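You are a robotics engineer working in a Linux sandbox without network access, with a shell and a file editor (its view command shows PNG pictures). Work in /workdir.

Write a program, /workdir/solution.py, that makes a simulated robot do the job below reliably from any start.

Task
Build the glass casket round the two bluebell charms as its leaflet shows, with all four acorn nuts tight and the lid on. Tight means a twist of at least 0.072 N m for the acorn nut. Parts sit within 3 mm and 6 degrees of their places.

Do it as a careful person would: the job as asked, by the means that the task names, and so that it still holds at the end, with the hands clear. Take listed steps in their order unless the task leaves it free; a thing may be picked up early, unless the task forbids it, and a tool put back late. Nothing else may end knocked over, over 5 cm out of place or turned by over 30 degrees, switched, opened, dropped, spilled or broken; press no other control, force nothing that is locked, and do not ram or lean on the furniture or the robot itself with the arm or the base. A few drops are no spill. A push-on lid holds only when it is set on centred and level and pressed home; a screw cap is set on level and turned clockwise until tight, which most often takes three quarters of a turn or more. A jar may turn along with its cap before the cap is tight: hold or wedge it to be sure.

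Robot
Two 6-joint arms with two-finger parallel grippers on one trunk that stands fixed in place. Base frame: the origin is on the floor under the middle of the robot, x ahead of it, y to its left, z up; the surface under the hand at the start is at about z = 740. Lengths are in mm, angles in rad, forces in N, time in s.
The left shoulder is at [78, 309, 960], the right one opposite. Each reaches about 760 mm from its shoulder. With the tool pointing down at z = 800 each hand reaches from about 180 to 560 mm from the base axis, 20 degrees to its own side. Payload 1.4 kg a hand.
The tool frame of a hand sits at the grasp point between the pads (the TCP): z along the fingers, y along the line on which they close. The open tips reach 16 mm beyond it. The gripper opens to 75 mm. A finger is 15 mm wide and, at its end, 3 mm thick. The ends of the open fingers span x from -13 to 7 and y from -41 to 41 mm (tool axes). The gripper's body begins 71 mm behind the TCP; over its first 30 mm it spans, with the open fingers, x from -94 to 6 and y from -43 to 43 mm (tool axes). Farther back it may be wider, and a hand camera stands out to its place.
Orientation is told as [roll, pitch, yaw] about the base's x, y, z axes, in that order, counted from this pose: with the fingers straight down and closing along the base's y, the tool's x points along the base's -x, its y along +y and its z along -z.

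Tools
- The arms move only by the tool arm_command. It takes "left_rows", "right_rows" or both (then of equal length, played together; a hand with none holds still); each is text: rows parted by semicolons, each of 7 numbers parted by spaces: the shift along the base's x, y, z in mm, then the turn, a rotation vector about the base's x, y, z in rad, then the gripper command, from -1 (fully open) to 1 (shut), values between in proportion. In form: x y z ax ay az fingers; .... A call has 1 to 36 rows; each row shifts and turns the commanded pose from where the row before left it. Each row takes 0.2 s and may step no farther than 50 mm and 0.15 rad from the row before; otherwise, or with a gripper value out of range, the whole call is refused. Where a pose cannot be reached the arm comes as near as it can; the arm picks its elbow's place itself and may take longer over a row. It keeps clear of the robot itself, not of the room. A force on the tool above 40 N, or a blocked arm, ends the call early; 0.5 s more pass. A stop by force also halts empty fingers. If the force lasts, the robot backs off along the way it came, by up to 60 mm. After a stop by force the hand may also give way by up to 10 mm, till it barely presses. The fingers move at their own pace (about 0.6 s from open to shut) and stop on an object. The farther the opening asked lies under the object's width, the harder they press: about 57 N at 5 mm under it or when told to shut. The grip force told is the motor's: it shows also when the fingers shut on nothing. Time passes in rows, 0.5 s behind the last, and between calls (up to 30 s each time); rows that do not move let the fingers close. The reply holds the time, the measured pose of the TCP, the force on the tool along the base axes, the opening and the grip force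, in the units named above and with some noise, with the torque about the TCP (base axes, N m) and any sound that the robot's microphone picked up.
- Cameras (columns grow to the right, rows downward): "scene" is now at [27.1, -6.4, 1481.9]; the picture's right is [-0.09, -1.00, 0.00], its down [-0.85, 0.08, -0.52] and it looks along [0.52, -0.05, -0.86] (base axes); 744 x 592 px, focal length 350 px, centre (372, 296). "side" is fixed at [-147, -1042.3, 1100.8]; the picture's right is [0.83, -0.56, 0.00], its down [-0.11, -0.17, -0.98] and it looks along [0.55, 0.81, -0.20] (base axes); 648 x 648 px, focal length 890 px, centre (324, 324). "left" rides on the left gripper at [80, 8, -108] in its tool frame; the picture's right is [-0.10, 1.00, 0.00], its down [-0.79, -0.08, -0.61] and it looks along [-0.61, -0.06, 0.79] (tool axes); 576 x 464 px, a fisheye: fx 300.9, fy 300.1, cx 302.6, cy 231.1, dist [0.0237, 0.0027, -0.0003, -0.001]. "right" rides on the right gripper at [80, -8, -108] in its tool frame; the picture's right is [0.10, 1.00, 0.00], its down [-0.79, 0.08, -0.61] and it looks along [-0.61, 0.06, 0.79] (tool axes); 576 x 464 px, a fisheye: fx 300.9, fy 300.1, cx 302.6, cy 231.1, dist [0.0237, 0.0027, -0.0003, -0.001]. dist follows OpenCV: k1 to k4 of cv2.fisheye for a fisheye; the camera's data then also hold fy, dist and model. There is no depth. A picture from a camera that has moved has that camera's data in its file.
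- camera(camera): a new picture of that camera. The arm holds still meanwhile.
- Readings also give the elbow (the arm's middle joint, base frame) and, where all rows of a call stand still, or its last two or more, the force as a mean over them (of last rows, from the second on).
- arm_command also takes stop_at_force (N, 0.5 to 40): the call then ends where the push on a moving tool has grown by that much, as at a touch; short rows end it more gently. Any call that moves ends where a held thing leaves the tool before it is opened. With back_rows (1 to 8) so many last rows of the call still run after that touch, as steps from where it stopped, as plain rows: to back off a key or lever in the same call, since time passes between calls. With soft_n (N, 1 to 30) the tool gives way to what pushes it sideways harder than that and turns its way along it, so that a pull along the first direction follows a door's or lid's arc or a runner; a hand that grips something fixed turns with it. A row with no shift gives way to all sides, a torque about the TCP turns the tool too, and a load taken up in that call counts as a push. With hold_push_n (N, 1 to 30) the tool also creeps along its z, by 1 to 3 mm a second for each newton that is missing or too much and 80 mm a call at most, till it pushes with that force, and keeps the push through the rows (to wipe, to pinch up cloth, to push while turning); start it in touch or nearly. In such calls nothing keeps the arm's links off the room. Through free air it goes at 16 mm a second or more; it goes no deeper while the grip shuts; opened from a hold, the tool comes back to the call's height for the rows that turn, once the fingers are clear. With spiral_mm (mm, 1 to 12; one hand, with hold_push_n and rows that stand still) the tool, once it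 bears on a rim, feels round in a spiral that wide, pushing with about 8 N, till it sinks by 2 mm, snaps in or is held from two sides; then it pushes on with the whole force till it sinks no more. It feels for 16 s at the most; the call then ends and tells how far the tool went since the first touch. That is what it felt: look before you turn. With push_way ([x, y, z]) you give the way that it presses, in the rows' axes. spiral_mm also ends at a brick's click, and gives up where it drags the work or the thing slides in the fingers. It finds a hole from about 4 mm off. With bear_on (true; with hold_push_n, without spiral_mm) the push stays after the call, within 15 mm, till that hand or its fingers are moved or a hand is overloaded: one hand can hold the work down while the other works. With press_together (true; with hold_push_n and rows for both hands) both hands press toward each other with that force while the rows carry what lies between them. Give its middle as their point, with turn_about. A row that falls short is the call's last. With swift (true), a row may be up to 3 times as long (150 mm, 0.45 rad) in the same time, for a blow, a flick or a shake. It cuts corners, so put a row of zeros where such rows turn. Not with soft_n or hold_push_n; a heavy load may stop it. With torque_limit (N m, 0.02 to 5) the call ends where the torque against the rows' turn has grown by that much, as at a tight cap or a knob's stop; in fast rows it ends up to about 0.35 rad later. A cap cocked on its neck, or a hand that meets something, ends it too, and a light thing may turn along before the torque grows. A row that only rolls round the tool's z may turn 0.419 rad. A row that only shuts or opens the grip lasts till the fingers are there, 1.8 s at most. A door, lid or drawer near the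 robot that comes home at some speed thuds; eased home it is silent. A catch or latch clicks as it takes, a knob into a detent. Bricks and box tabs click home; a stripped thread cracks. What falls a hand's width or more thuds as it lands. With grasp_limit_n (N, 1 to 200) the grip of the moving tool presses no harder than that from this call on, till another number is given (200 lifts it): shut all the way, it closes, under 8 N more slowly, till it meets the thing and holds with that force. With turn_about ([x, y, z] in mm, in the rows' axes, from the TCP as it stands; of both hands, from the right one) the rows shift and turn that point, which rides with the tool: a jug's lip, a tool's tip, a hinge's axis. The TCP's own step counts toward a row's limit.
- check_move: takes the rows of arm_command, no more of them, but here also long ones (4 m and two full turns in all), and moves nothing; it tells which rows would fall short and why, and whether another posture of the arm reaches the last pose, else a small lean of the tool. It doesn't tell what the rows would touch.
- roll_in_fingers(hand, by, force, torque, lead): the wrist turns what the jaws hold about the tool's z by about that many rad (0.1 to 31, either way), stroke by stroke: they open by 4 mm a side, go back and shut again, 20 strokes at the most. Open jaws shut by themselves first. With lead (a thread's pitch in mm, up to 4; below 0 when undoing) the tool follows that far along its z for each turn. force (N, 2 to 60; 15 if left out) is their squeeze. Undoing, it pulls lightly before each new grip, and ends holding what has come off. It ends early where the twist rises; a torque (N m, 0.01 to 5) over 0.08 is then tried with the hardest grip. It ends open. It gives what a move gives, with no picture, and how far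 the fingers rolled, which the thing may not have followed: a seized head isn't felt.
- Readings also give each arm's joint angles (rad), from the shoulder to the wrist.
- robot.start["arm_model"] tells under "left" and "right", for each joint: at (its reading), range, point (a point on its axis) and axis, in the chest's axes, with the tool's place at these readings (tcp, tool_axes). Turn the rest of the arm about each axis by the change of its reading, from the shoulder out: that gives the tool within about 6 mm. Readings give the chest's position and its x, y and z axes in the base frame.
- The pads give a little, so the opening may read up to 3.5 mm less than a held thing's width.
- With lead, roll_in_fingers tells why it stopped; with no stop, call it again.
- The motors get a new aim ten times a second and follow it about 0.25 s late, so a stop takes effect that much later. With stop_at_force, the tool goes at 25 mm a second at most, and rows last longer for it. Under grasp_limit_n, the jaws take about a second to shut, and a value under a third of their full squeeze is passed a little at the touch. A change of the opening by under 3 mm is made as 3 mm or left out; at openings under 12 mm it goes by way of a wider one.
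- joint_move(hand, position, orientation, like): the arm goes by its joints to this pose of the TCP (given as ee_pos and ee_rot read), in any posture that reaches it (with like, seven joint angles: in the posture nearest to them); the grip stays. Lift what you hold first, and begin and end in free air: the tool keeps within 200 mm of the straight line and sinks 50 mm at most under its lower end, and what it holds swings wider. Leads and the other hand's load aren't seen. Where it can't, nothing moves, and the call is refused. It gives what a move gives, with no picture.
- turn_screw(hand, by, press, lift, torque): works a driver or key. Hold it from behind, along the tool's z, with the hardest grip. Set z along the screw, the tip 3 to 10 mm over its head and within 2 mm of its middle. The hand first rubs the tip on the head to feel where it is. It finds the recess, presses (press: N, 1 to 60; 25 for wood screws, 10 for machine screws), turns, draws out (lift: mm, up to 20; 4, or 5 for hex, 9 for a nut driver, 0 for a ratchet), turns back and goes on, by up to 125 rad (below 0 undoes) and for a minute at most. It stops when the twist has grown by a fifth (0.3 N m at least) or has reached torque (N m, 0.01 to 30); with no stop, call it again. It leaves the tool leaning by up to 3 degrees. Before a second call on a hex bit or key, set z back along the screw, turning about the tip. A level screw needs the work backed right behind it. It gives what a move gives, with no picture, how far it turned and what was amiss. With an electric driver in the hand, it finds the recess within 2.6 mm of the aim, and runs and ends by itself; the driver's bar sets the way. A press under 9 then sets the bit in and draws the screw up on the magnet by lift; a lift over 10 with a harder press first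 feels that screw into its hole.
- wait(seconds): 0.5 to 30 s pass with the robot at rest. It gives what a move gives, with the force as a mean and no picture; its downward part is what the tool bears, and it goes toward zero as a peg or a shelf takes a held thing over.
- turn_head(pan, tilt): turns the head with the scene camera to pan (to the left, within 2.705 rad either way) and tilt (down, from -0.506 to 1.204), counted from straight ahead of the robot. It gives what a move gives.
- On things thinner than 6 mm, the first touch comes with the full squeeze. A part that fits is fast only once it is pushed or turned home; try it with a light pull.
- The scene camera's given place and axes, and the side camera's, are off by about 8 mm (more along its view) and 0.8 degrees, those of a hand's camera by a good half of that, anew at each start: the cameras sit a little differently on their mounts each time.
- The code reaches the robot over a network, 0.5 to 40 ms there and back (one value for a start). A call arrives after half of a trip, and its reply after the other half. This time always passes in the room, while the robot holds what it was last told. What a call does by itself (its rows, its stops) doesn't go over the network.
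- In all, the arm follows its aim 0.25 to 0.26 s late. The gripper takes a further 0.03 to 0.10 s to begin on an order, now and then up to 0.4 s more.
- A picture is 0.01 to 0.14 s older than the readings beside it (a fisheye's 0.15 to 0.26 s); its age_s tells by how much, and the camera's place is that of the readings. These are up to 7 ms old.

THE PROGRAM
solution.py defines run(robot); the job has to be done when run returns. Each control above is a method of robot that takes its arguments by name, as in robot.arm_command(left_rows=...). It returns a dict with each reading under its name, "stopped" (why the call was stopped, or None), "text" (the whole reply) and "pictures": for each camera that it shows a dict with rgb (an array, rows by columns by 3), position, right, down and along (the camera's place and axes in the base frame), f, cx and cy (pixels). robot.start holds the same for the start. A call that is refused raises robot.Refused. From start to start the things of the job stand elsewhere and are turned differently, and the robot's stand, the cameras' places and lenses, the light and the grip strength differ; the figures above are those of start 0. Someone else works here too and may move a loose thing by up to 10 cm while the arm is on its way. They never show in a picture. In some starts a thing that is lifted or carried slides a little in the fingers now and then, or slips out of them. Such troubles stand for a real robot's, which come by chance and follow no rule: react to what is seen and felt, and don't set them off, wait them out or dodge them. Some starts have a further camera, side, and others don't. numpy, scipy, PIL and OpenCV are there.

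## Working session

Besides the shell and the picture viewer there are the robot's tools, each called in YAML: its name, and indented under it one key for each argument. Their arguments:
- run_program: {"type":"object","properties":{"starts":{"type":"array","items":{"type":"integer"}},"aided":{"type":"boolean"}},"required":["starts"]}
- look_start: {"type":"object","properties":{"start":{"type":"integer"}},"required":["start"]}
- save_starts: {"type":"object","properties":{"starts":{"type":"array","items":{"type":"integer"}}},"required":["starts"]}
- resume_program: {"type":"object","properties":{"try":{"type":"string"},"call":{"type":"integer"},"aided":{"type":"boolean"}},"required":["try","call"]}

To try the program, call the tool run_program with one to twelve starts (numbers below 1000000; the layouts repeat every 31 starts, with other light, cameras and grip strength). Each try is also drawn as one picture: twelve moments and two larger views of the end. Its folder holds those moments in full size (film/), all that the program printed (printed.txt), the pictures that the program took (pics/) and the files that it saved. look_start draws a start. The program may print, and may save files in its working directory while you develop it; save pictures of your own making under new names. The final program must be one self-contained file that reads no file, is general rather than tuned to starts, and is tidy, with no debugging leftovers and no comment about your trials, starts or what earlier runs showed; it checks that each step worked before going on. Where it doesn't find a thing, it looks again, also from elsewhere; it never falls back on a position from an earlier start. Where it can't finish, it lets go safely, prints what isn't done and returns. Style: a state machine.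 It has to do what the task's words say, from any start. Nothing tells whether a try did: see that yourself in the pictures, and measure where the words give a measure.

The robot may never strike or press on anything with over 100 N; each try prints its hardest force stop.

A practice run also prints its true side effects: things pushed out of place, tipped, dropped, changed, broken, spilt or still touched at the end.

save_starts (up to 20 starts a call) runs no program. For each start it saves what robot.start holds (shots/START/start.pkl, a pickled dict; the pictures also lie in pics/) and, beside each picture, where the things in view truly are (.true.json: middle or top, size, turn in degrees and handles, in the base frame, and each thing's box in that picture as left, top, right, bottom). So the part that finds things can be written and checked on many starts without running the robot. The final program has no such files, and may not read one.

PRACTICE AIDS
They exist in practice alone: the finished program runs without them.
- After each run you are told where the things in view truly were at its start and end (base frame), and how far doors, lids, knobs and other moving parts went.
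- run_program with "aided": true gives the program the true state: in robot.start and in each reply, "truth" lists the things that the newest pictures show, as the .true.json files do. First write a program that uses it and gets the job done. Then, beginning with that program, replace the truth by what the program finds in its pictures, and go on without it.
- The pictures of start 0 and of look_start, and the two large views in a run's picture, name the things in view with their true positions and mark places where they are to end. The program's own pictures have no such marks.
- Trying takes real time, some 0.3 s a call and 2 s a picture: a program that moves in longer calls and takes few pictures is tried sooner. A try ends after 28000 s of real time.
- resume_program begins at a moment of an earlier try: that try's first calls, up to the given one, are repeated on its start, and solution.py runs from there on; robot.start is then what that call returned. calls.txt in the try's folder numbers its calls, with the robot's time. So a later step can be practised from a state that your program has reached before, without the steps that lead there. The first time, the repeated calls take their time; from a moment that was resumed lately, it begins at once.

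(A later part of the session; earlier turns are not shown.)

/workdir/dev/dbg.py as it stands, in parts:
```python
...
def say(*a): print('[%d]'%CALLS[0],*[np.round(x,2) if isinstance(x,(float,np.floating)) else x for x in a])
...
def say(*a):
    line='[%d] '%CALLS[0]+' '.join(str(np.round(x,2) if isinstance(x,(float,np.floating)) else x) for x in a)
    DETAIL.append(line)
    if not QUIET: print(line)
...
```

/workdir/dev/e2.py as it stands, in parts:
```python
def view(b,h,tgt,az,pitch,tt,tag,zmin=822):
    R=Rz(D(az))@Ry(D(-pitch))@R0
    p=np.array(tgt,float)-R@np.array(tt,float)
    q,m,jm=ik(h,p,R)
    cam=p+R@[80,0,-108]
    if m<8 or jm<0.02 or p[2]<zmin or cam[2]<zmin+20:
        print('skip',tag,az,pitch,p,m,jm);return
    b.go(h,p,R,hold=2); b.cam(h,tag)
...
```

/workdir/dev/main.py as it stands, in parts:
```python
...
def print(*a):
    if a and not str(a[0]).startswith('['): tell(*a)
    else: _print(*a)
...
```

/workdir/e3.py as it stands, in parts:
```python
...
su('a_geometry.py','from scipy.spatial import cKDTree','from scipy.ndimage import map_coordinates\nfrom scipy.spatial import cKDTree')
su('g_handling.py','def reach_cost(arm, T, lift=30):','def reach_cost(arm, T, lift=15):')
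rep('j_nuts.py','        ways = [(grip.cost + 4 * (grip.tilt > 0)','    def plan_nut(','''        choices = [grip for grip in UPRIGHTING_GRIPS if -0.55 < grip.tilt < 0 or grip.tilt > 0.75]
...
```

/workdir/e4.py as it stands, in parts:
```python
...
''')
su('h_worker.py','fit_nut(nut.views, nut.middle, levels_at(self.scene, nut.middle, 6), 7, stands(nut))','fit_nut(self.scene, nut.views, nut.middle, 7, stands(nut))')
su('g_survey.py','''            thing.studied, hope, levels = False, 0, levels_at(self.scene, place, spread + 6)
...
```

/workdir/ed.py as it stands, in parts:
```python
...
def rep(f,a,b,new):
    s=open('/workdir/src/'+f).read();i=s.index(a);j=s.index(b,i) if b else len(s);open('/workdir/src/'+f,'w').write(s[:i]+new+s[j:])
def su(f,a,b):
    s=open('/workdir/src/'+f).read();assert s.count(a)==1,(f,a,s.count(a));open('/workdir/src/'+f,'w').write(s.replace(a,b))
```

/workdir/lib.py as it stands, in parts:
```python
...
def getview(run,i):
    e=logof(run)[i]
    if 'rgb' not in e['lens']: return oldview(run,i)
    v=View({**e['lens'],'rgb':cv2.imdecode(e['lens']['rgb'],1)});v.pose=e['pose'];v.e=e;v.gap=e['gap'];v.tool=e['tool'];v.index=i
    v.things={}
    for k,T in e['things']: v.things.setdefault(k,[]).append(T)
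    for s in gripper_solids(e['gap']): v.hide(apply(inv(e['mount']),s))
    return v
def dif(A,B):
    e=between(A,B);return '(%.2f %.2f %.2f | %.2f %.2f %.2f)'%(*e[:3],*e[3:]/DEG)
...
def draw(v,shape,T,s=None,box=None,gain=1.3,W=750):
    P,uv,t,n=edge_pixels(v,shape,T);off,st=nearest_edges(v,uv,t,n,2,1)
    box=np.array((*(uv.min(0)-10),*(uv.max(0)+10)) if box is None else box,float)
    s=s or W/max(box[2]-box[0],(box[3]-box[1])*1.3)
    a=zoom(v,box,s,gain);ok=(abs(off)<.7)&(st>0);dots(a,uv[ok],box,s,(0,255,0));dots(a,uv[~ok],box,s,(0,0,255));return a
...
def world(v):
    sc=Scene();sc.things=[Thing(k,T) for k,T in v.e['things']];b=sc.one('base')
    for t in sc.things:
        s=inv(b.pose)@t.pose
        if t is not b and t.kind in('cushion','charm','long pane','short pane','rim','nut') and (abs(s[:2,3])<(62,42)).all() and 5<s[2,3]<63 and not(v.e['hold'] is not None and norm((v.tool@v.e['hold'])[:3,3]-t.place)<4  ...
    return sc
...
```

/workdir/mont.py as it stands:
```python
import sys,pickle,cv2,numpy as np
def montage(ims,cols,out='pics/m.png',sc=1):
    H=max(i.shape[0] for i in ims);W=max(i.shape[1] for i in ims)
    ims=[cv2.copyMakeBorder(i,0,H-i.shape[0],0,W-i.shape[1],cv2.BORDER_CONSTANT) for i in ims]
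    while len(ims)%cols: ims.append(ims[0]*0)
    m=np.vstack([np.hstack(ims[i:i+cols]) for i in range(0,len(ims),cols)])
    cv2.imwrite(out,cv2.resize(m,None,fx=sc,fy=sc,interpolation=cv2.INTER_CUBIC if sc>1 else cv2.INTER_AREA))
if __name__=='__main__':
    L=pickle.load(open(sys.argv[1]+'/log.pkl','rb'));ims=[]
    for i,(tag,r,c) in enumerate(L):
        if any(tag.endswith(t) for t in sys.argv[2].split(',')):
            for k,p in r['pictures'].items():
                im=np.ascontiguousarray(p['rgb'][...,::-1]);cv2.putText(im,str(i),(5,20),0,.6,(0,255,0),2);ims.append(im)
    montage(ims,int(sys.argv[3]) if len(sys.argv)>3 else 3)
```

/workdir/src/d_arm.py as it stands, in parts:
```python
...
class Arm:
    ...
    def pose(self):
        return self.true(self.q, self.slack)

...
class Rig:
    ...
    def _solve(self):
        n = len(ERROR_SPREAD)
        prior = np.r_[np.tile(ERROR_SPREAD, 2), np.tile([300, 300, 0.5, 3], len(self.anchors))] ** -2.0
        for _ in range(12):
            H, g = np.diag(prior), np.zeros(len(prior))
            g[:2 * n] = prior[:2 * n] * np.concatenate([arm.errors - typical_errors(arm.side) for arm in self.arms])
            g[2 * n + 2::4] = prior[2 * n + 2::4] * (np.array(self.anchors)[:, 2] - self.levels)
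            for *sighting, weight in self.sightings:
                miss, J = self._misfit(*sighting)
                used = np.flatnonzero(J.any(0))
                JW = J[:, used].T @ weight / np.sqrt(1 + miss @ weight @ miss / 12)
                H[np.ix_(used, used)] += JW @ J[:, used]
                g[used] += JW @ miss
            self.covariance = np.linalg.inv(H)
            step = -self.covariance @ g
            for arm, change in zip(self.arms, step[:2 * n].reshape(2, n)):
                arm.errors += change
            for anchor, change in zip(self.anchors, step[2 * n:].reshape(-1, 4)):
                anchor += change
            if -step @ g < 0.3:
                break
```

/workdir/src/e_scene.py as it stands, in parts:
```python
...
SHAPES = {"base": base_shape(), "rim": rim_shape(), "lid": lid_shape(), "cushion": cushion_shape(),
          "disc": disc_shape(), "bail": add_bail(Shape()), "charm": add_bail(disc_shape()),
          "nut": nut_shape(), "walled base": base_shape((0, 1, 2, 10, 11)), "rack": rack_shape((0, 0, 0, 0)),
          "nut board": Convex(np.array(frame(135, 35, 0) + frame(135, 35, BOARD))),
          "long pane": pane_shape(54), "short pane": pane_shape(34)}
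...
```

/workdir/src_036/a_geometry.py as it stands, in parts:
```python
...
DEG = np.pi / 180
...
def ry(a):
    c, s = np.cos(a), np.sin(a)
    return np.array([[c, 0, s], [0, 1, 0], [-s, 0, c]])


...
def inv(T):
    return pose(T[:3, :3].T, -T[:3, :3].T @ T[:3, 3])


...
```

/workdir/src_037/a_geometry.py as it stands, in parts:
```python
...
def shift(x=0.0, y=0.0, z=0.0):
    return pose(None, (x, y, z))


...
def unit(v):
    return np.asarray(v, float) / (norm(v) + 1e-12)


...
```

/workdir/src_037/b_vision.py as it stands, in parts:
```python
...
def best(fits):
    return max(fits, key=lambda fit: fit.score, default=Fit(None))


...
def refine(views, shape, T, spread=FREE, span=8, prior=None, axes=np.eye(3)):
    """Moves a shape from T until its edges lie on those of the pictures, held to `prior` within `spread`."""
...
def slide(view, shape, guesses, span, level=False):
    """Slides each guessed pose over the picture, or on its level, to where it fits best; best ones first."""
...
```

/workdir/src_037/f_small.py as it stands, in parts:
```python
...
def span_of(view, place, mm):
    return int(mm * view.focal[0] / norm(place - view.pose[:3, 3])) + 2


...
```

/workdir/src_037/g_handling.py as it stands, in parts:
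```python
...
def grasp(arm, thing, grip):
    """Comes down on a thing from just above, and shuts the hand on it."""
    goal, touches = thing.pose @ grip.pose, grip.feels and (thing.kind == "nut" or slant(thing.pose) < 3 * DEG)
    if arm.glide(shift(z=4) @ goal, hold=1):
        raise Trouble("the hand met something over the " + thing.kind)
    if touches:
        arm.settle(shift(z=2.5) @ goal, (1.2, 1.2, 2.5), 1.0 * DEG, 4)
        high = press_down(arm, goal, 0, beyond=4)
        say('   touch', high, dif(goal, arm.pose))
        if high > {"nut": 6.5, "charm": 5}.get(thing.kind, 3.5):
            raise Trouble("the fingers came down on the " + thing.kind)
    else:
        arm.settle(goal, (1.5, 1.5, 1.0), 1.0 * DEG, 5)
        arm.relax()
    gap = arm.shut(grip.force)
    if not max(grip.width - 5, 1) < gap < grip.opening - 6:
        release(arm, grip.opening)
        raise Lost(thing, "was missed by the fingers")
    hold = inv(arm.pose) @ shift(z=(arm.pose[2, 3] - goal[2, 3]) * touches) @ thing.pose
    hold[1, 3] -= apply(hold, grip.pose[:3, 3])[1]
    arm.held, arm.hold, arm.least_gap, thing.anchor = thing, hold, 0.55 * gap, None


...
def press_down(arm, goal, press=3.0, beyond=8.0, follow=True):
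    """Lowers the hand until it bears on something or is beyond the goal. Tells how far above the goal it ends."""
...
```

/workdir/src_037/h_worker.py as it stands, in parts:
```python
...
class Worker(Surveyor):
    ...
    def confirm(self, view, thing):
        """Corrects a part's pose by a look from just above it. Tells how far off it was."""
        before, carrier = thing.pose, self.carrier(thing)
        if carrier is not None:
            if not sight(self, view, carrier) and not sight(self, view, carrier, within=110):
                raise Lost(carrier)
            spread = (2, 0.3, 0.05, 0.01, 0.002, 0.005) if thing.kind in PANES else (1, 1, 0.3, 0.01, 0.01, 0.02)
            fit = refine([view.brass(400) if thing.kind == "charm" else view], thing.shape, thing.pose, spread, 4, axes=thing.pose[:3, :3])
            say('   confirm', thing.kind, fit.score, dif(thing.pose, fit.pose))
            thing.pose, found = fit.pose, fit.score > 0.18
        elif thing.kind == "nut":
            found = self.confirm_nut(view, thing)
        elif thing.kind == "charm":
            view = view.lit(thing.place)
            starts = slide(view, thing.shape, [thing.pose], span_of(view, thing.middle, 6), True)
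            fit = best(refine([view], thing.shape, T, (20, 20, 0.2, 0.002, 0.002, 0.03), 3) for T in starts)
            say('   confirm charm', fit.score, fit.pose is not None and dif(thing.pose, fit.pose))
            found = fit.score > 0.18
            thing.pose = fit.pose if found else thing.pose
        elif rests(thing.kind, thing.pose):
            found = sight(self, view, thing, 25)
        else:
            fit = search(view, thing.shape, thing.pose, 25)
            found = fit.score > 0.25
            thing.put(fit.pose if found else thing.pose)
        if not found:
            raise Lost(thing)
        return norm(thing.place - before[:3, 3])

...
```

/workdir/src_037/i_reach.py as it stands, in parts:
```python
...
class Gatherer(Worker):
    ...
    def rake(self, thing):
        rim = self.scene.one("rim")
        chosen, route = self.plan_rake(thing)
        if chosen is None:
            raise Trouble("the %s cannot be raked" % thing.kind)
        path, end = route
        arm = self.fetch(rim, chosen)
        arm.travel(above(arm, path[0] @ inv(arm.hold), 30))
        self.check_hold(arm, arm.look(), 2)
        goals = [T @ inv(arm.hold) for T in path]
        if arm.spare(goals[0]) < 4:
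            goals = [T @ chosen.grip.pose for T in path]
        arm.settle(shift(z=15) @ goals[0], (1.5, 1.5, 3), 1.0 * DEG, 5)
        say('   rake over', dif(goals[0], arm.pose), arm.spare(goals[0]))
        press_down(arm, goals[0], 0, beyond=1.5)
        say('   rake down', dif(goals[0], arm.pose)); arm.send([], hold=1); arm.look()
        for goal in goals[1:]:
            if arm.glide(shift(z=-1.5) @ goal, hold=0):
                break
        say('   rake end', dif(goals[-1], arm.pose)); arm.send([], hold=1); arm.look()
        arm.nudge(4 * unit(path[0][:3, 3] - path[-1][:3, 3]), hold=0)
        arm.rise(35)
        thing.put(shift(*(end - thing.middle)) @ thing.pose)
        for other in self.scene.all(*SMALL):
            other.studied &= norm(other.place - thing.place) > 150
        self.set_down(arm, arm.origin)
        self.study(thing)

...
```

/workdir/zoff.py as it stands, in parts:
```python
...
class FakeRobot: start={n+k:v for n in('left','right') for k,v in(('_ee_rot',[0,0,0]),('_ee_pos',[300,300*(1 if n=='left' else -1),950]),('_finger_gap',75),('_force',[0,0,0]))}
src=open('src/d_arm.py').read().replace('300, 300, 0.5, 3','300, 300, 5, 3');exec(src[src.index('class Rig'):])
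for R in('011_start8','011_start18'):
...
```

```bash
cd /workdir; export OMP_NUM_THREADS=1; cat > e1.py <<'E'
from ed import *
su('d_arm.py','''        for _ in range(12):
            H, g =''','''        for k in range(12):
            distrust = 0.5 if k < 5 and not self.calibrated else 1
            H, g =''')
su('d_arm.py','weight / np.sqrt(1 + miss @ weight @ miss / 12)','weight / (1 + miss @ weight @ miss / 12) ** distrust')
su('d_arm.py','if -step @ g < 0.3:','if -step @ g < 0.3 and distrust == 1:')
rep('h_worker.py','            starts = slide(view, thing.shape, [thing.pose], span_of(view, thing.middle, 6), True)','            say(\'   confirm charm','''            starts = slide(view, thing.shape, [thing.pose], span_of(view, thing.middle, 6))
            fit = best(refine([view], thing.shape, T, (3, 3, 1, 0.002, 0.002, 0.03), 4, thing.pose) for T in starts)
''')
su('g_handling.py','high = press_down(arm, goal, 0, beyond=4)','high = press_down(arm, goal, 0, beyond=6)')
su('i_reach.py','press_down(arm, goals[0], 0, beyond=1.5)','press_down(arm, goals[0], 0, beyond=3)')
E
python3 e1.py; python3 t2.py | head -12 | cut -c1-100; cat > t.py <<'E'
from lib import *
run='037_start69'
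ims=[]
for i in (343,355,368,373):
    v=getview(run,i);sc=world(v)
    ims.append(draw(v,SHAPES['rim'],v.tool@v.e['hold'],box=(60,60,540,460),W=700))
montage(ims,2)
E
python3 t.py
```

```text
62 24 [1.6 3.5] 166 [ 3.3 16.3] [ 0.6 -0.3  0.6  0.   0.  -0.4] far dz [-0.2  0.3]
64 21 [1.1 4.1] 33 [ 2.  37.6] [-0.3  0.1 -0.1 -0.3 -0.1 -0.1] far dz [ 0.3 -0.2]
65 25 [2.1 5.4] 175 [ 3.  18.7] [-0.7 -0.5 -1.1 -0.1  0.1 -1. ] far dz [0.1 0.1]
66 18 [1.2 4.4] 83 [ 2.8 10.9] [ 0.7 -1.4  0.3 -0.6  1.  -0.9] far dz [-0.5 -0.3]
67 18 [0.8 2. ] 142 [ 5.2 40.7] [ 0.1 -0.7  0.5 -0.6 -0.7  0.4  0.1 -0.4] far dz [0.2 1.2]
68 22 [1.6 3.4] 68 [2.3 7.3] [ 1.2  0.3  0.9  0.2  1.6 -0.5] far dz [-0.4 -0.5]
69 17 [1.2 2. ] 42 [1.1 5.1] [-0.4 -0.2 -0.1 -0.5 -1.   0.3] far dz [-0.2 -0.2]
70 19 [1.6 6.8] 82 [2.4 7.1] [ 0.2 -0.4  0.6 -0.9  0.8 -0.9] far dz [0.1 0.3]
71 24 [2.  4.8] 104 [2.6 8.4] [ 0.  -0.3  0.2 -1.3  0.  -0.8] far dz [-0.4 -0.3]
73 18 [ 3.1 46.7] 177 [ 5.7 60.7] [ 0.   0.   0.4 -0.4  0.7  0.2] far dz [1.1 1.4]
75 22 [1.4 2.9] 87 [ 2.5 17.9] [-0.1  0.5  0.2  0.7  0.4  0.7 -0.2  0.1] far dz [0.5 0.1]
76 20 [1.5 7. ] 31 [1.8 6.2] [-0.4  0.5 -0.1 -0.2  0.5 -0.2] far dz [0.1 0.1]
```

View /workdir/pics/m.png

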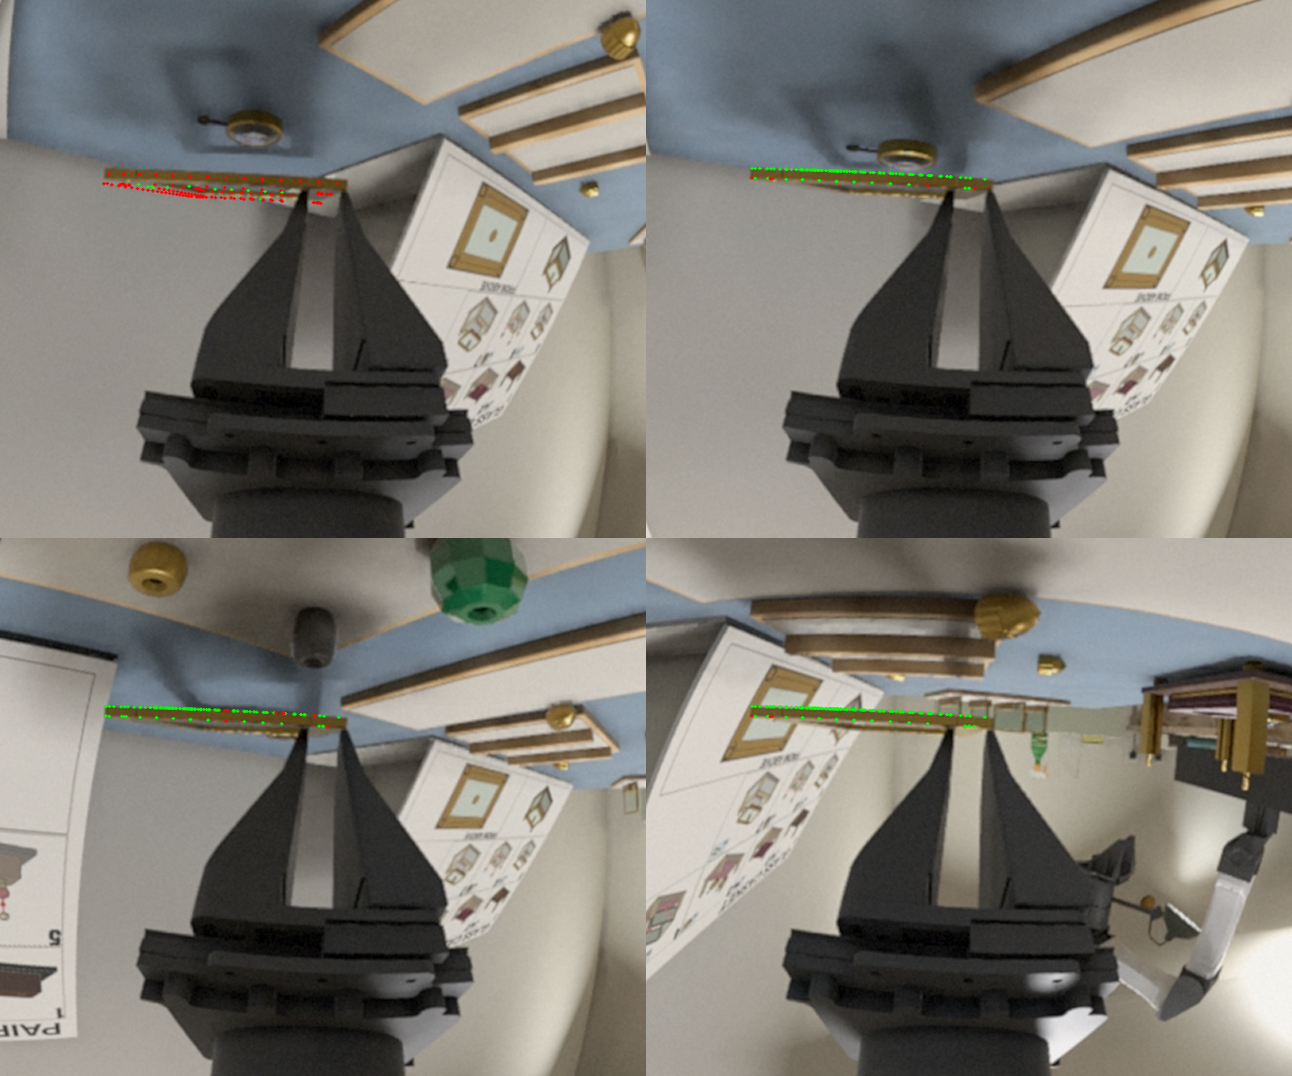

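```bash
cd /workdir; export OMP_NUM_THREADS=1; cat > t.py <<'E'
from lib import *
run='037_start69'
v0=getview(run,343);H0=v0.e['hold']
ims=[]
for i in (343,355,368):
    v=getview(run,i);T=v.tool@H0;pads=v.tool@shift(1,0,13);out=[]
    for sw in np.arange(-8,9,1.):
        S=pads@pose(ry(sw*DEG))@inv(pads)@T
        f=best(refine([v],SHAPES['rim'],shift(z=d)@S,(3,1,3,.02,.003,.01),4,axes=v.tool[:3,:3]) for d in(-3,0,3,6))
        out.append((f.score*f.count,f));print(i,sw,round(f.score,2),f.count,round((f.score-.2)*f.count),dif(H0,inv(v.tool)@f.pose)) if i==343 else 0
    f=max(out,key=lambda o:(o[1].score-.2)*o[1].count)[1];print(i,f.score,f.count,dif(H0,inv(v.tool)@f.pose))
    ims.append(draw(v,SHAPES['rim'],f.pose,box=(120,150,330,230),W=1200))
montage(ims,1)
E
python3 t.py
```

```text
343 -8.0 0.14 137 -8 (-6.87 0.63 -2.32 | -0.04 -7.97 0.25)
343 -7.0 0.15 138 -7 (-5.52 0.87 -2.61 | -0.02 -7.00 0.27)
343 -6.0 0.14 139 -8 (-4.63 0.83 -1.99 | -0.04 -6.00 0.27)
343 -5.0 0.13 135 -10 (-4.56 0.44 0.45 | 0.02 -4.89 0.17)
343 -4.0 0.17 138 -4 (-2.96 0.61 -0.32 | -0.51 -3.97 0.12)
343 -3.0 0.15 134 -7 (-2.14 0.72 0.30 | -0.49 -3.05 0.14)
343 -2.0 0.25 135 7 (-3.75 1.08 6.14 | -0.62 -1.75 -0.03)
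343 -1.0 0.35 132 19 (-0.25 -1.23 3.29 | 0.33 -0.30 0.39)
343 0.0 0.36 130 20 (1.19 -0.79 1.72 | 0.09 0.14 0.34)
343 1.0 0.38 126 23 (1.66 -0.20 4.01 | -0.23 1.56 0.25)
343 2.0 0.41 117 24 (2.85 0.17 2.45 | -0.54 1.82 0.05)
343 3.0 0.42 119 26 (4.41 -0.02 3.49 | -0.56 3.48 0.23)
343 4.0 0.43 59 14 (5.97 -0.09 1.69 | -0.28 3.98 0.09)
343 5.0 0.57 101 37 (6.84 -0.08 3.06 | -0.31 5.19 0.18)
343 6.0 0.57 97 36 (6.62 -0.07 3.58 | -0.57 5.33 -0.05)
343 7.0 0.29 107 9 (4.33 0.35 3.67 | -0.04 7.02 0.31)
343 8.0 0.24 111 4 (4.38 0.77 0.54 | 0.16 8.28 0.29)
343 0.5685131782849075 101 (6.84 -0.08 3.06 | -0.31 5.19 0.18)
355 0.5914735951961124 101 (6.97 0.00 2.78 | -0.21 5.19 0.19)
368 0.527017540159688 118 (4.45 0.03 3.37 | -0.24 3.56 0.29)
```

View /workdir/pics/m.png

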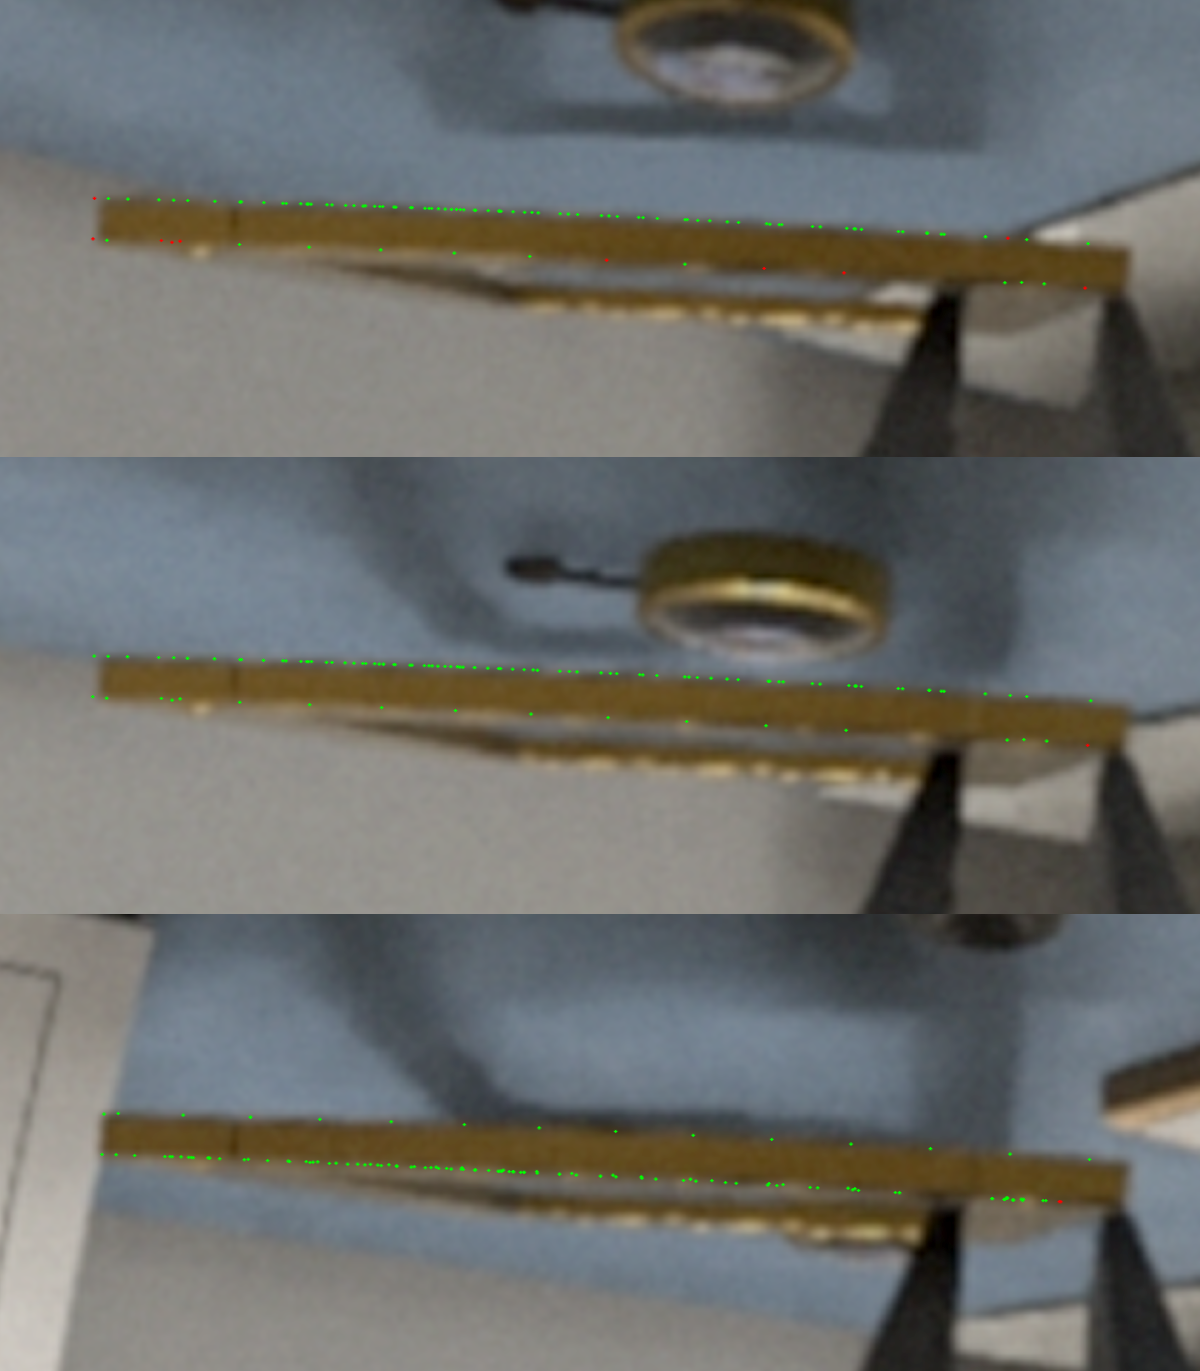

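```bash
cd /workdir; export OMP_NUM_THREADS=1; cat > e1.py <<'E'
from ed import *
su('h_worker.py','''        elif abs(T[:3, 2] @ unit(T[:3, 3] - view.pose[:3, 3])) < 0.35:
            spread = spread / 5''','''        elif facing(view, T) < 0.35:
            spread = spread / 5''')
su('h_worker.py','''        rival = best(refine([view], thing.shape, start, spread, 6, axes=axes) for start in slide(view, thing.shape, starts, 1)[:8])
''','''        starts = [start for start in starts if facing(view, start) > 0.05]
        rivals = [refine([view], thing.shape, start, spread, 6, axes=axes) for start in slide(view, thing.shape, starts, 1)[:8]]
        rival = best(rival for rival in rivals if facing(view, rival.pose) > 0.04)
''')
su('f_sight.py','def rest_level','''def facing(view, T):
    """How squarely the camera sees a flat part: 0 for edge-on."""
    return abs(T[:3, 2] @ unit(T[:3, 3] - view.pose[:3, 3]))


def rest_level''')
su('f_small.py','''    facing = np.clip(''','''    shown = np.clip(''')
su('f_small.py','return facing * np.clip','return shown * np.clip')
E
python3 e1.py; python3 lint.py; python3 build.py dbg runs/036_start73/ck_2081* runs/036_start62/ck_1845* runs/036_start69/ck_0264_fit_charms.pkl runs/036_start68/ck_0416_gather* QUIET=True MAXSET=3 main; ls runs/036_start68/ | tr '\n' ' '
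```

```text
unused behind in hide
unused a in turned
unused at in edges
unused trials in refine
unused i in genexpr
unused xx in edge_maps
unused xy in edge_maps
unused yy in edge_maps
unused across in edge_maps
unused sight in search
unused root in gripper_solids
unused thick in gripper_points
unused q0 in swing
unused anchor in _solve
unused level in way_to
unused inward in way_to
unused step in climb
unused chart in fit_fallen
unused tilts in fit_fallen
unused uv in bail_merit
unused normal in bail_merit
unused T in fit_charm
unused free in fit_nut
unused floor in grips
unused gain in search_table
unused pads in check_hold
unused spread in inspect
unused step in rack_cost
unused inward in plan_rack
unused step in plan_rack_home
unused ways in uprighting
unused choices in laying_ready
unused axis in start_nut
undefined traceback in step
unused points in place_base
unused x in charm_seats
unused y in charm_seats
unused taken in charm_seats
unused taken in fit_panes
set()
036_start73 call 2081 time 3340.6
036_start62 call 1845 time 3051.0
036_start69 call 264 time 473.9
036_start68 call 416 time 714.3
calls.txt ck_0043_find_parts.pkl ck_0075_place_base.pkl ck_0094_place_base.pkl ck_0118_fit_cushion.pkl ck_0118_place_base.pkl ck_0140_fit_charms.pkl ck_0181_fit_charms.pkl ck_0181_recover.pkl ck_0210_fit_charms.pkl ck_0243_fit_charms.pkl ck_0243_fit_panes.pkl ck_0291_fit_panes.pkl ck_0332_fit_panes.pkl ck_0368_fit_panes.pkl ck_0416_fit_panes.pkl ck_0416_gather_nuts.pkl ck_0416_recover.pkl ck_0416_return_rack.pkl detail.txt film film.png log.pkl moves.pkl pics printed.txt solution.py truth0.pkl 
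```

resume_program:
  try: "036_start69"
  call: 264
  aided: true

```text
start 69: the program ran to its end; ended at 860 s after 270 calls; force stops 0; side effects: none; picture: runs/038_start69/film.png
truly, at the start (base frame, mm): casket base middle [556.0, 195.0, 773.0], turned -2.0 degrees; velvet cushion middle [380.0, 198.0, 746.0], turned -60.0 degrees; bluebell charm middle [372.0, -183.0, 753.0], turned 78.0 degrees; bluebell charm middle [683.0, -122.0, 746.0], turned -160.0 degrees; long pane middle [566.0, 377.0, 771.0], turned -108.0 degrees; short pane middle [520.0, 392.0, 771.0], turned -108.0 degrees; long pane middle [475.0, 407.0, 771.0], turned -108.0 degrees; short pane middle [429.0, 422.0, 771.0], turned -108.0 degrees; casket rim middle [585.0, -5.0, 759.0], turned -90.0 degrees; casket lid middle [402.0, -10.0, 753.0], turned -163.0 degrees; acorn nut middle [344.0, 114.0, 747.0], turned 142.0 degrees; acorn nut middle [606.0, 106.0, 747.0], turned -17.0 degrees; acorn nut middle [537.0, -104.0, 755.0], turned -52.0 degrees; acorn nut middle [493.0, -28.0, 747.0], turned -153.0 degrees; pane board middle [498.0, 400.0, 750.0], turned -108.0 degrees; acorn board middle [509.0, -138.0, 744.0], turned -87.0 degrees
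truly, at the end (base frame, mm): casket base middle [368.0, 12.0, 773.0], turned -90.0 degrees; velvet cushion middle [368.0, 13.0, 758.0], turned -90.0 degrees; bluebell charm middle [359.0, -13.0, 767.0], turned 92.0 degrees; bluebell charm middle [359.0, 38.0, 768.0], turned 92.0 degrees; long pane middle [405.0, 13.0, 775.0], turned -90.0 degrees; short pane middle [369.0, -45.0, 775.0], turned -179.0 degrees; long pane middle [331.0, 12.0, 775.0], turned 91.0 degrees; short pane middle [367.0, 69.0, 775.0], turned -179.0 degrees; casket rim middle [585.0, -5.0, 759.0], turned -90.0 degrees; casket lid middle [377.0, -434.0, 753.0], turned 179.0 degrees; acorn nut middle [344.0, 114.0, 747.0], turned 142.0 degrees; acorn nut middle [606.0, 106.0, 747.0], turned -17.0 degrees; acorn nut middle [539.0, -106.0, 754.0], turned -51.0 degrees; acorn nut middle [497.0, 23.0, 746.0], turned 102.0 degrees; rim board middle [585.0, -5.0, 748.0], turned -90.0 degrees; acorn board middle [509.0, -138.0, 744.0], turned -87.0 degrees
[330] fit_charms: the charm is not in its place
[534] gather_nuts: the nut cannot be raked
[534] gather_nuts: the nut cannot be raked
[534] gather_nuts: the nut cannot be raked
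[534] END recover setbacks 4 tight 0 seated 7
```

```bash
cd /workdir; export OMP_NUM_THREADS=1; grep -v "sight\|  fit \|CHECK" runs/038_start69/detail.txt | cut -c1-170 | head -90; cat src/j_nuts.py
```

```text
[264] STATE fit_charms 0 473.8
[264] take charm right tilt 45 cost 22.93 (674.6 -110.4 739.8 yaw -70.3 slant 0.0) -> (376.0 168.0 740.0 yaw -90.0 slant 0.0)
[267]    confirm charm 0.46 (5.26 -2.86 -0.20 | -0.02 -0.02 1.64)
[276]    touch 0.51 (2.28 -0.67 0.51 | -0.05 0.16 -0.02)
[279]    gripped charm 0.19 72 (-1.20 0.05 1.21 | 0.30 0.02 0.53)
[288]    down (1.73 1.52 0.34 | 0.36 -0.37 0.03)
[294]    study l charm 0.55 (379.0 169.6 740.1 yaw -91.9 slant 0.0) [379. 170.]
[296]    study l charm 0.59 (378.8 169.6 740.0 yaw -91.6 slant 0.0) [379. 170.]
[296] take charm left tilt 0 cost 5.97 (378.8 169.6 740.0 yaw -91.6 slant 0.0) -> (370.4 36.4 763.5 yaw 179.5 slant 0.0)
[298]    confirm charm 0.56 (0.26 0.44 0.42 | -0.00 -0.01 -0.32)
[304]    touch -1.09 (-0.28 0.59 -1.09 | 0.03 0.42 0.01)
[307]    gripped charm 0.39 71 (-0.06 0.07 -0.00 | 0.00 -0.11 0.49)
[310]    hold charm 0.43 73 (0.32 0.01 0.71 | 0.03 0.83 0.13) 0.45 73 (-0.15 0.11 0.21 | 0.12 0.18 0.01)
[310]    miss [ -1.52   1.84 -51.18] [-0.07 -0.41  0.36]
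[314]    hold charm 0.26 73 (-0.12 -0.03 -0.58 | 0.01 -0.92 0.03) 0.31 72 (0.57 -0.42 -0.04 | -1.41 -2.38 -0.01)
[314]    miss [ 0.28  0.71 -2.02] [0.49 0.78 0.28]
[320]    hold charm 0.3 72 (-0.00 0.04 -0.37 | 0.02 -0.87 -0.11) 0.32 73 (0.35 -0.26 -0.25 | -2.24 -3.94 0.28)
[320]    miss [-0.68  0.28 -0.43] [ 0.46  0.71 -0.18]
[324]    hold charm 0.31 71 (0.02 -0.06 -0.32 | -0.00 -1.12 -0.00) 0.33 72 (0.23 -0.16 -0.15 | -0.77 -1.35 -0.02)
[324]    miss [-0.14 -0.19 -1.58] [ 0.59  1.06 -0.18]
[330]    inspect charm 0.55 184 (0.70 0.56 1.20 | -0.49 -4.97 0.09)
[330] fit_charms: the charm is not in its place
[330] 
[330] STATE recover 104 589.1
[330] STATE fit_charms 104 589.1
[330] take charm left tilt 5 cost 12.0 (369.1 38.3 763.1 yaw 179.5 slant 5.0) -> (369.6 37.6 761.9 yaw 179.4 slant 0.0)
[332]    confirm charm 0.38 (-0.23 -0.20 0.07 | -0.02 -0.11 -0.07)
[339]    gripped charm 0.34 53 (0.42 0.17 -0.01 | 0.05 0.03 1.64)
[342]    hold charm 0.38 54 (0.49 0.01 0.68 | -0.04 0.37 0.12) 0.4 54 (0.15 0.13 0.15 | 0.16 -0.17 -0.01)
[342]    miss [  0.64   1.89 -43.54] [-0.8   0.16  0.81]
[350]    hold charm 0.42 54 (-0.22 -0.07 -0.46 | -0.09 -1.08 0.08) 0.45 54 (-0.40 -0.36 -0.31 | -1.33 1.34 0.07)
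[350]    miss [-0.03 -0.18  0.58] [ 0.77 -0.73 -0.14]
[356]    inspect charm 0.57 184 (-0.59 0.51 1.37 | 0.33 3.72 1.72)
[356] STATE fit_charms 142 622.7
[356] STATE fit_panes 142 622.7
[356] take long pane left tilt 0 cost 0.0 (475.2 408.1 747.8 yaw -108.3 slant 0.0) -> (331.1 12.7 751.9 yaw 89.5 slant 0.0)
[358]    confirm long pane 0.52 (-0.04 -0.31 -0.00 | -0.11 -0.32 0.00)
[366]    miss [ -0.22   1.83 -16.26] [0.49 0.27 0.25]
[375]    miss [-0.15  0.13  1.19] [-0.13  0.02  0.1 ]
[380]    entry -3.19 (-0.00 0.16 -3.19 | -0.10 -0.12 -0.20)
[387]    end -1.19 (0.57 0.19 -1.19 | -0.08 -0.24 0.12)
[394]    inspect long pane 0.34 149 (-0.26 -0.91 -0.61 | -0.64 0.41 0.15)
[394] STATE fit_panes 213 679.4
[394] take short pane left tilt 0 cost 0.03 (430.1 423.5 747.5 yaw -108.2 slant 0.0) -> (368.6 69.0 751.8 yaw 179.7 slant 0.0)
[396]    confirm short pane 0.48 (0.02 -0.10 -0.00 | -0.14 -0.44 -0.10)
[403]    miss [  0.34   0.55 -17.62] [-0.06 -0.13  0.52]
[414]    miss [0.45 0.32 1.11] [-0.12 -0.28  0.45]
[422]    miss [-0.17 -0.43 -0.39] [-0.14 -0.01 -0.07]
[428]    entry -3.73 (0.01 0.22 -3.73 | -0.19 -0.36 0.06)
[435]    end -0.2 (0.34 -0.55 -0.20 | 0.04 0.01 0.14)
[442]    inspect short pane 0.41 160 (-0.08 -0.22 0.21 | 0.02 0.05 0.26)
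[442] STATE fit_panes 291 740.3
[442] take short pane left tilt 5 cost 1.37 (520.9 393.9 748.3 yaw -108.0 slant 0.0) -> (368.1 -45.0 752.0 yaw -179.8 slant 0.0)
[444]    confirm short pane 0.43 (0.08 -0.49 0.00 | -0.16 -0.50 -0.52)
[452]    miss [ -4.11  -0.81 -14.69] [-0.24  0.1   0.56]
[460]    miss [ 0.63 -0.36 -0.06] [-0.01 -0.05  0.04]
[464]    miss [-0.34  0.44 -1.2 ] [0.15 0.06 0.04]
[467]    miss [-0.19  0.03 -0.04] [0.02 0.01 0.03]
[471]    entry -1.86 (-0.11 0.45 -1.86 | -0.13 -0.07 0.11)
[479]    end -0.57 (0.44 -0.03 -0.57 | -0.40 -0.35 0.12)
[486]    inspect short pane 0.41 162 (-0.50 -0.67 0.24 | 0.06 0.56 0.23)
[486] STATE fit_panes 370 799.7
[486] take long pane left tilt 0 cost 1.71 (565.6 378.7 747.8 yaw -107.9 slant 0.0) -> (404.4 12.4 752.0 yaw -89.8 slant 0.0)
[488]    confirm long pane 0.51 (-0.39 -0.39 -0.00 | 0.12 0.34 0.04)
[495]    miss [ -1.37  -0.48 -12.58] [ 0.   -0.18  0.83]
[506]    miss [0.57 0.33 0.44] [-0.15 -0.04  0.12]
[514]    miss [-0.39 -0.16  0.58] [ 0.08  0.01 -0.05]
[519]    entry -2.91 (0.51 0.08 -2.91 | -0.24 -0.23 0.08)
[527]    end -0.92 (0.16 -0.63 -0.92 | -0.12 -0.01 0.13)
[534]    inspect long pane 0.33 153 (0.37 0.07 -0.12 | -0.18 -0.70 0.31)
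[534] STATE fit_panes 463 860.4
[534] STATE return_rack 464 860.4
[534] STATE gather_nuts 464 860.4
[534] gather_nuts: the nut cannot be raked
[534] 
[534] STATE recover 487 860.4
[534] STATE gather_nuts 487 860.4
[534] gather_nuts: the nut cannot be raked
[534] 
[534] STATE recover 515 860.4
[534] STATE gather_nuts 515 860.4
[534] gather_nuts: the nut cannot be raked
[534] 
[534] END recover setbacks 4 tight 0 seated 7


# ---------------------------------------------------------------- the acorn nuts

NUT_SEAT, THREAD, LEAD = POST_TOP + RIM_THICK, 4.4, 0.7
NUT_GRIPS = upright_nut_grips([0])
RIM_BARS = [(x, y) for x in (-25, 0, 25) for y in (-37.5, 37.5)] + [(x, y) for x in (-57.5, 57.5) for y in (-8, 8)]
SPINNING_GRIP, TIGHTENING_GRIP, TIGHT = 11, 40, 0.105
FREE_TURNS = 5.7


def stood_up(grip, spots):
    """Poses in which a lying nut, held with this grip, can be let go to stand: upright, or so nearly that it rights itself."""
    for lean in np.arange(0, 21, 5) * DEG:
        T = pose(ry(lean * np.sign(grip.pose[0, 2])), (0, 0, 6.2 * np.sin(lean)))
        if apply(T @ grip.pose, BULK_POINTS)[:, 2].min() > 9:
            for (spot, cost), yaw in itertools.product(spots, np.arange(18) * np.pi / 9):
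                yield flat(*spot, TABLE, yaw) @ T, cost + 20 * lean


class Fastener(Gatherer):
    """Stands the nuts up, starts them on their studs, runs them down and tightens them."""

    def stud_place(self, stud):
        return apply(self.base.pose, (*stud, NUT_SEAT))

    def stud_arm(self, stud):
        arm = self.nearest_arm(self.stud_place(stud))
        if not self.stroke_range(arm, stud):
            raise Trouble("a stud is out of reach")
        return arm

    def on_stud(self, stud, yaw, height=0.0):
        """Pose of a hand that holds a nut that high over the rim."""
        return flat(*self.stud_place(stud) + height * UP, yaw) @ NUT_GRIPS[0].pose

    def stroke_range(self, arm, stud):
        """The hand's yaws, in clockwise order, through the longest stroke that it can make round a stud."""
        yaws = arm.azimuth(self.stud_place(stud)) + np.arange(120, -121, -7.5) * DEG
        fine = [min(arm.spare(self.on_stud(stud, yaw, z)) for z in (-5, 27)) > 10
                and self.scene.clearance(placed(arm.side, self.on_stud(stud, yaw), BULK_POINTS), [arm.held]) > 1 for yaw in yaws]
        runs = [[yaw for yaw, _ in run] for good, run in itertools.groupby(zip(yaws, fine), lambda entry: entry[1]) if good]
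        return max((run for run in runs if len(run) > 5), key=len, default=[])

    def uprighting(self, nut, arms):
        """A plan that stands a lying nut where one of the arms can take it from straight above."""
        ways = [(0, arm, grip) for arm in arms for grip in NUT_GRIPS[::2]]
        spots = [(T[:2, 3], cost + onward_cost(ways, T)) for T, cost in self.spots(nut, 12, arms)]
        return plan(self, nut, lambda grip: stood_up(grip, spots), UPRIGHTING_GRIPS)

    def laying_ready(self, nut):
        """A plan that lays a lying nut down so that it can be stood up next."""
        choices = [grip for grip in UPRIGHTING_GRIPS if -0.55 < grip.tilt < 0 or grip.tilt > 0.75]
        poses = self.resting_poses(nut, [(0, arm, grip) for arm in self.arms for grip in choices])[:120]
        return plan(self, nut, [(T, cost + pick_cost(self, Thing("nut", T), [nut], choices)) for T, cost in poses])

    def plan_nut(self, nut, stud):
        """A plan that takes a nut upright to a stud, after standing it up and bringing it near as needed."""
        arm = self.stud_arm(stud)
        start = self.on_stud(stud, self.stroke_range(arm, stud)[1])
        for k in range(7):
            if not nut.studied:
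                self.study(nut)
            if stands(nut):
                chosen = plan(self, nut, lambda grip: [(start @ inv(grip.pose), 0)], NUT_GRIPS, [arm])
                if chosen is not None and chosen.cost < 25 + 5 * k:
                    return chosen
                staging = None
            else:
                staging = self.uprighting(nut, [arm]) or self.uprighting(nut, self.arms) or self.laying_ready(nut)
            staging = staging or plan(self, nut, self.resting_poses(nut, arms=[arm])) or plan(self, nut, self.resting_poses(nut))
            if staging is None:
                self.free(nut)
            else:
                self.shift_to(nut, staging)
        raise Trouble("a nut does not come to stand within reach")

    def turn(self, arm, stud, yaws, height, **options):
        return arm.send([forward(arm.side, arm.motors(self.on_stud(stud, yaw, height))) for yaw in yaws], **options)

    def twist_felt(self, arm):
        return self.reply[arm.name + "_wrist_torque"][2]

    def held_over(self, arm, stud):
        """Looks where the held nut is, counted from its seat on a stud."""
        arm.send([], hold=1)
        view = arm.look()
        register(view, self.base)
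        return (view.pose @ inv(arm.mount) @ arm.hold)[:3, 3] - self.stud_place(stud)

    def start_nut(self, arm, stud):
        """Sets the held nut on its stud and gives it the first stroke. Lets go only where it is seen to be on the stud."""
        nut, yaws = arm.held, self.stroke_range(arm, stud)[1:]
        for attempt in range(3):
            seat = inv(self.base.pose) @ self.on_stud(stud, yaws[0]) @ arm.hold
            seat[:3, 3] = (*stud, NUT_SEAT)
            goal = self.line_up(arm, seat, THREAD + 4 + 2 * attempt, 0.5)
            height = THREAD + press_down(arm, shift(z=THREAD) @ goal, 0, beyond=3)
            say('   on stud', height, dif(goal, arm.pose))
            axis = shift(*self.stud_place(stud))
            stroke = [axis @ flat(0, 0, height - 7, yaw - yaws[0]) @ inv(axis) @ goal for yaw in yaws]
            arm.send([forward(arm.side, arm.motors(T)) for T in stroke])
            miss, low = self.held_over(arm, stud), arm.pose
            arm.rise(4, 4)
            pulled = self.held_over(arm, stud)
            say('   started', miss, 'pulled', pulled - miss, dif(low, arm.pose), arm.push)
            caught = pulled[2] - miss[2] < 1.5
            if norm(miss[:2]) < 2.2 and height > THREAD - 2.5 or caught:
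                press_down(arm, low, 0, beyond=1)
                nut.turned, nut.tried, arm.held = yaws[0] - yaws[-1], [], None
                self.base.parts[nut] = flat(*stud, NUT_SEAT, 0)
                self.base.put(self.base.pose)
                self.lift_off(arm, stud, yaws[-1])
                return
            arm.rise(20, 6)
        raise Trouble("a nut does not go on its stud")

    def lift_off(self, arm, stud, yaw):
        arm.grip = 1 - NUT_GRIPS[0].opening / 37.5
        self.turn(arm, stud, [yaw], 1, hold=3)
        self.turn(arm, stud, [yaw], 27, hold=0)

    def regrip(self, arm, nut, stud, yaw, force):
        """From just above a nut on its stud, looks, comes down and shuts the hand on it. Gives the hand's height."""
        view, self.base.anchor = arm.look(), None
        if not sight(self, view, self.base, 12, 0.25) and not sight(self, view, self.base, within=60, turn=0.8):
            raise Lost(self.base)
        height = max(THREAD - LEAD * nut.turned / (2 * np.pi), 0) * 0.5 + 2.8
        arm.glide(self.on_stud(stud, yaw, height + 2), hold=1)
        arm.settle(self.on_stud(stud, yaw, height), (1.5, 1.5, 1.2), 1.0 * DEG, 3)
        arm.relax()
        if not 9 < arm.shut(force) < 16:
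            self.lift_off(arm, stud, yaw)
            raise Lost(nut, "is not on its stud")
        return height

    def run_down(self, nut, stud):
        """Spins a started nut most of the way down, with a grip that slips before the casket would turn along."""
        arm = self.stud_arm(stud)
        yaws = self.stroke_range(arm, stud)
        while nut.turned + yaws[0] - yaws[-1] < 2 * np.pi * FREE_TURNS:
            arm.grip = 1 - NUT_GRIPS[0].opening / 37.5
            arm.travel(self.on_stud(stud, yaws[0], 27))
            height = self.regrip(arm, nut, stud, yaws[0], SPINNING_GRIP)
            self.turn(arm, stud, yaws, height - 7)
            say('   stroke', self.twist_felt(arm), arm.gap, arm.force)
            nut.turned += yaws[0] - yaws[-1]
            self.lift_off(arm, stud, yaws[-1])
            yaws = self.stroke_range(arm, stud)

    def plan_steadying(self, arm, stud, shunned):
        """A short stroke, and a pose in which the other hand's shut fingers bear on the rim well away from it. With their cost."""
        helper, yaws, poses = self.other(arm), self.stroke_range(arm, stud), []
        strokes = [yaws[i:i + 9] for i in range(0, max(len(yaws) - 8, 1), 2)] if yaws else []
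        swept = [cKDTree(np.vstack([placed(arm.side, self.on_stud(stud, yaw, z), BULK_POINTS) for yaw in stroke[::4] for z in (2, 27)]))
                 for stroke in strokes]
        for (x, y), yaw, lean in itertools.product(RIM_BARS * bool(yaws), np.arange(24) * np.pi / 12, np.arange(-50, 51, 10) * DEG):
            T = hand_pose((0, 0, 0), heading(self.base.pose) + yaw, 0, lean)
            tips = apply(T, [(1, side, 16.5) for side in (-2.5, 2.5)])
            T[:3, 3] = self.stud_place((x, y)) - tips[tips[:, 2].argmin()]
            if norm(stud - (x, y)) > 90 and T[:2, 2] @ unit((self.stud_place(stud) - T[:3, 3])[:2]) > 0.3:
                askew = abs(np.cos(yaw) if abs(y) > 30 else np.sin(yaw))
                cost = reach_cost(helper, T) + 5 * askew + max(120 - norm(stud - (x, y)), 0) / 4
                poses.append((cost + 15 * shunned.count((arm, (x, y))), (x, y), T))
        chosen = (np.inf, None, None, None)
        for cost, bar, T in sorted(poses, key=lambda entry: entry[0]):
            if cost >= chosen[0]:
                break
            apart = [tree.query(placed(helper.side, T, BULK_POINTS))[0].min() for tree in swept]
            cost += max(110 - max(apart), 0) / 3 + room_cost(helper, T, 0, self.scene.one("rim"))
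            if max(apart) > 40 and cost < chosen[0]:
                chosen = (cost, strokes[np.argmax(apart)], bar, inv(self.base.pose) @ T)
        return chosen

    def plan_tightening(self, nut, stud):
        """Which arm turns, through which yaws, and where the other one bears on the casket. What failed before is shunned."""
        cost, yaws, bar, bearing, arm = min(((*self.plan_steadying(arm, stud, nut.tried), arm) for arm in self.arms), key=lambda way: way[0])
        if cost == np.inf:
            raise Trouble("no way to steady the casket")
        say('   steady', arm.name[0], stud, bar, round(cost))
        nut.tried.append((arm, bar))
        return arm, yaws, bearing

    def tighten(self, nut, stud):
        """Turns a nut in small steps until it is felt to be tight, while the other hand holds the casket down."""
        arm, yaws, bearing = self.plan_tightening(nut, stud)
        helper = self.other(arm)
        arm.grip, helper.grip = 1 - NUT_GRIPS[0].opening / 37.5, 1.0
        arm.travel(self.on_stud(stud, yaws[0], 27))
        arm.busy = helper.busy = True
        helper.travel(above(helper, self.base.pose @ bearing, 40))
        sight(self, helper.look(), self.base, 12, 0.25)
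        helper.settle(shift(z=10) @ self.base.pose @ bearing, (1.5, 1.5, 3), 1.5 * DEG, 4)
        self.base.anchor = None
        miss = press_down(helper, self.base.pose @ bearing, 3, beyond=4)
        say('   helper', miss, dif(self.base.pose @ bearing, helper.pose), helper.force)
        if abs(miss) > 3.5:
            raise Trouble("the %s hand misses the rim" % helper.name)
        drag = []
        for yaw in yaws:
            self.turn(arm, stud, [yaw], 27)
            drag.append(self.twist_felt(arm))
        say('   drag', np.round(drag, 3))
        tight = TIGHT + max(np.median(drag[1:]), 0.025)
        for _ in range(40):
            self.turn(arm, stud, yaws[::-1], 27)
            height, felt = self.regrip(arm, nut, stud, yaws[0], TIGHTENING_GRIP), []
            for yaw in yaws:
                self.turn(arm, stud, [yaw], height - 5)
                felt.append(self.twist_felt(arm))
                if len(felt) > 2 and min(felt[-2:]) > tight:
                    break
            say('   felt', felt, arm.gap)
            self.lift_off(arm, stud, yaw)
            if min(felt[-2:]) > tight:
                helper.rise(40)
                arm.busy = helper.busy = False
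                return
        raise Trouble("a nut does not get tight")
```

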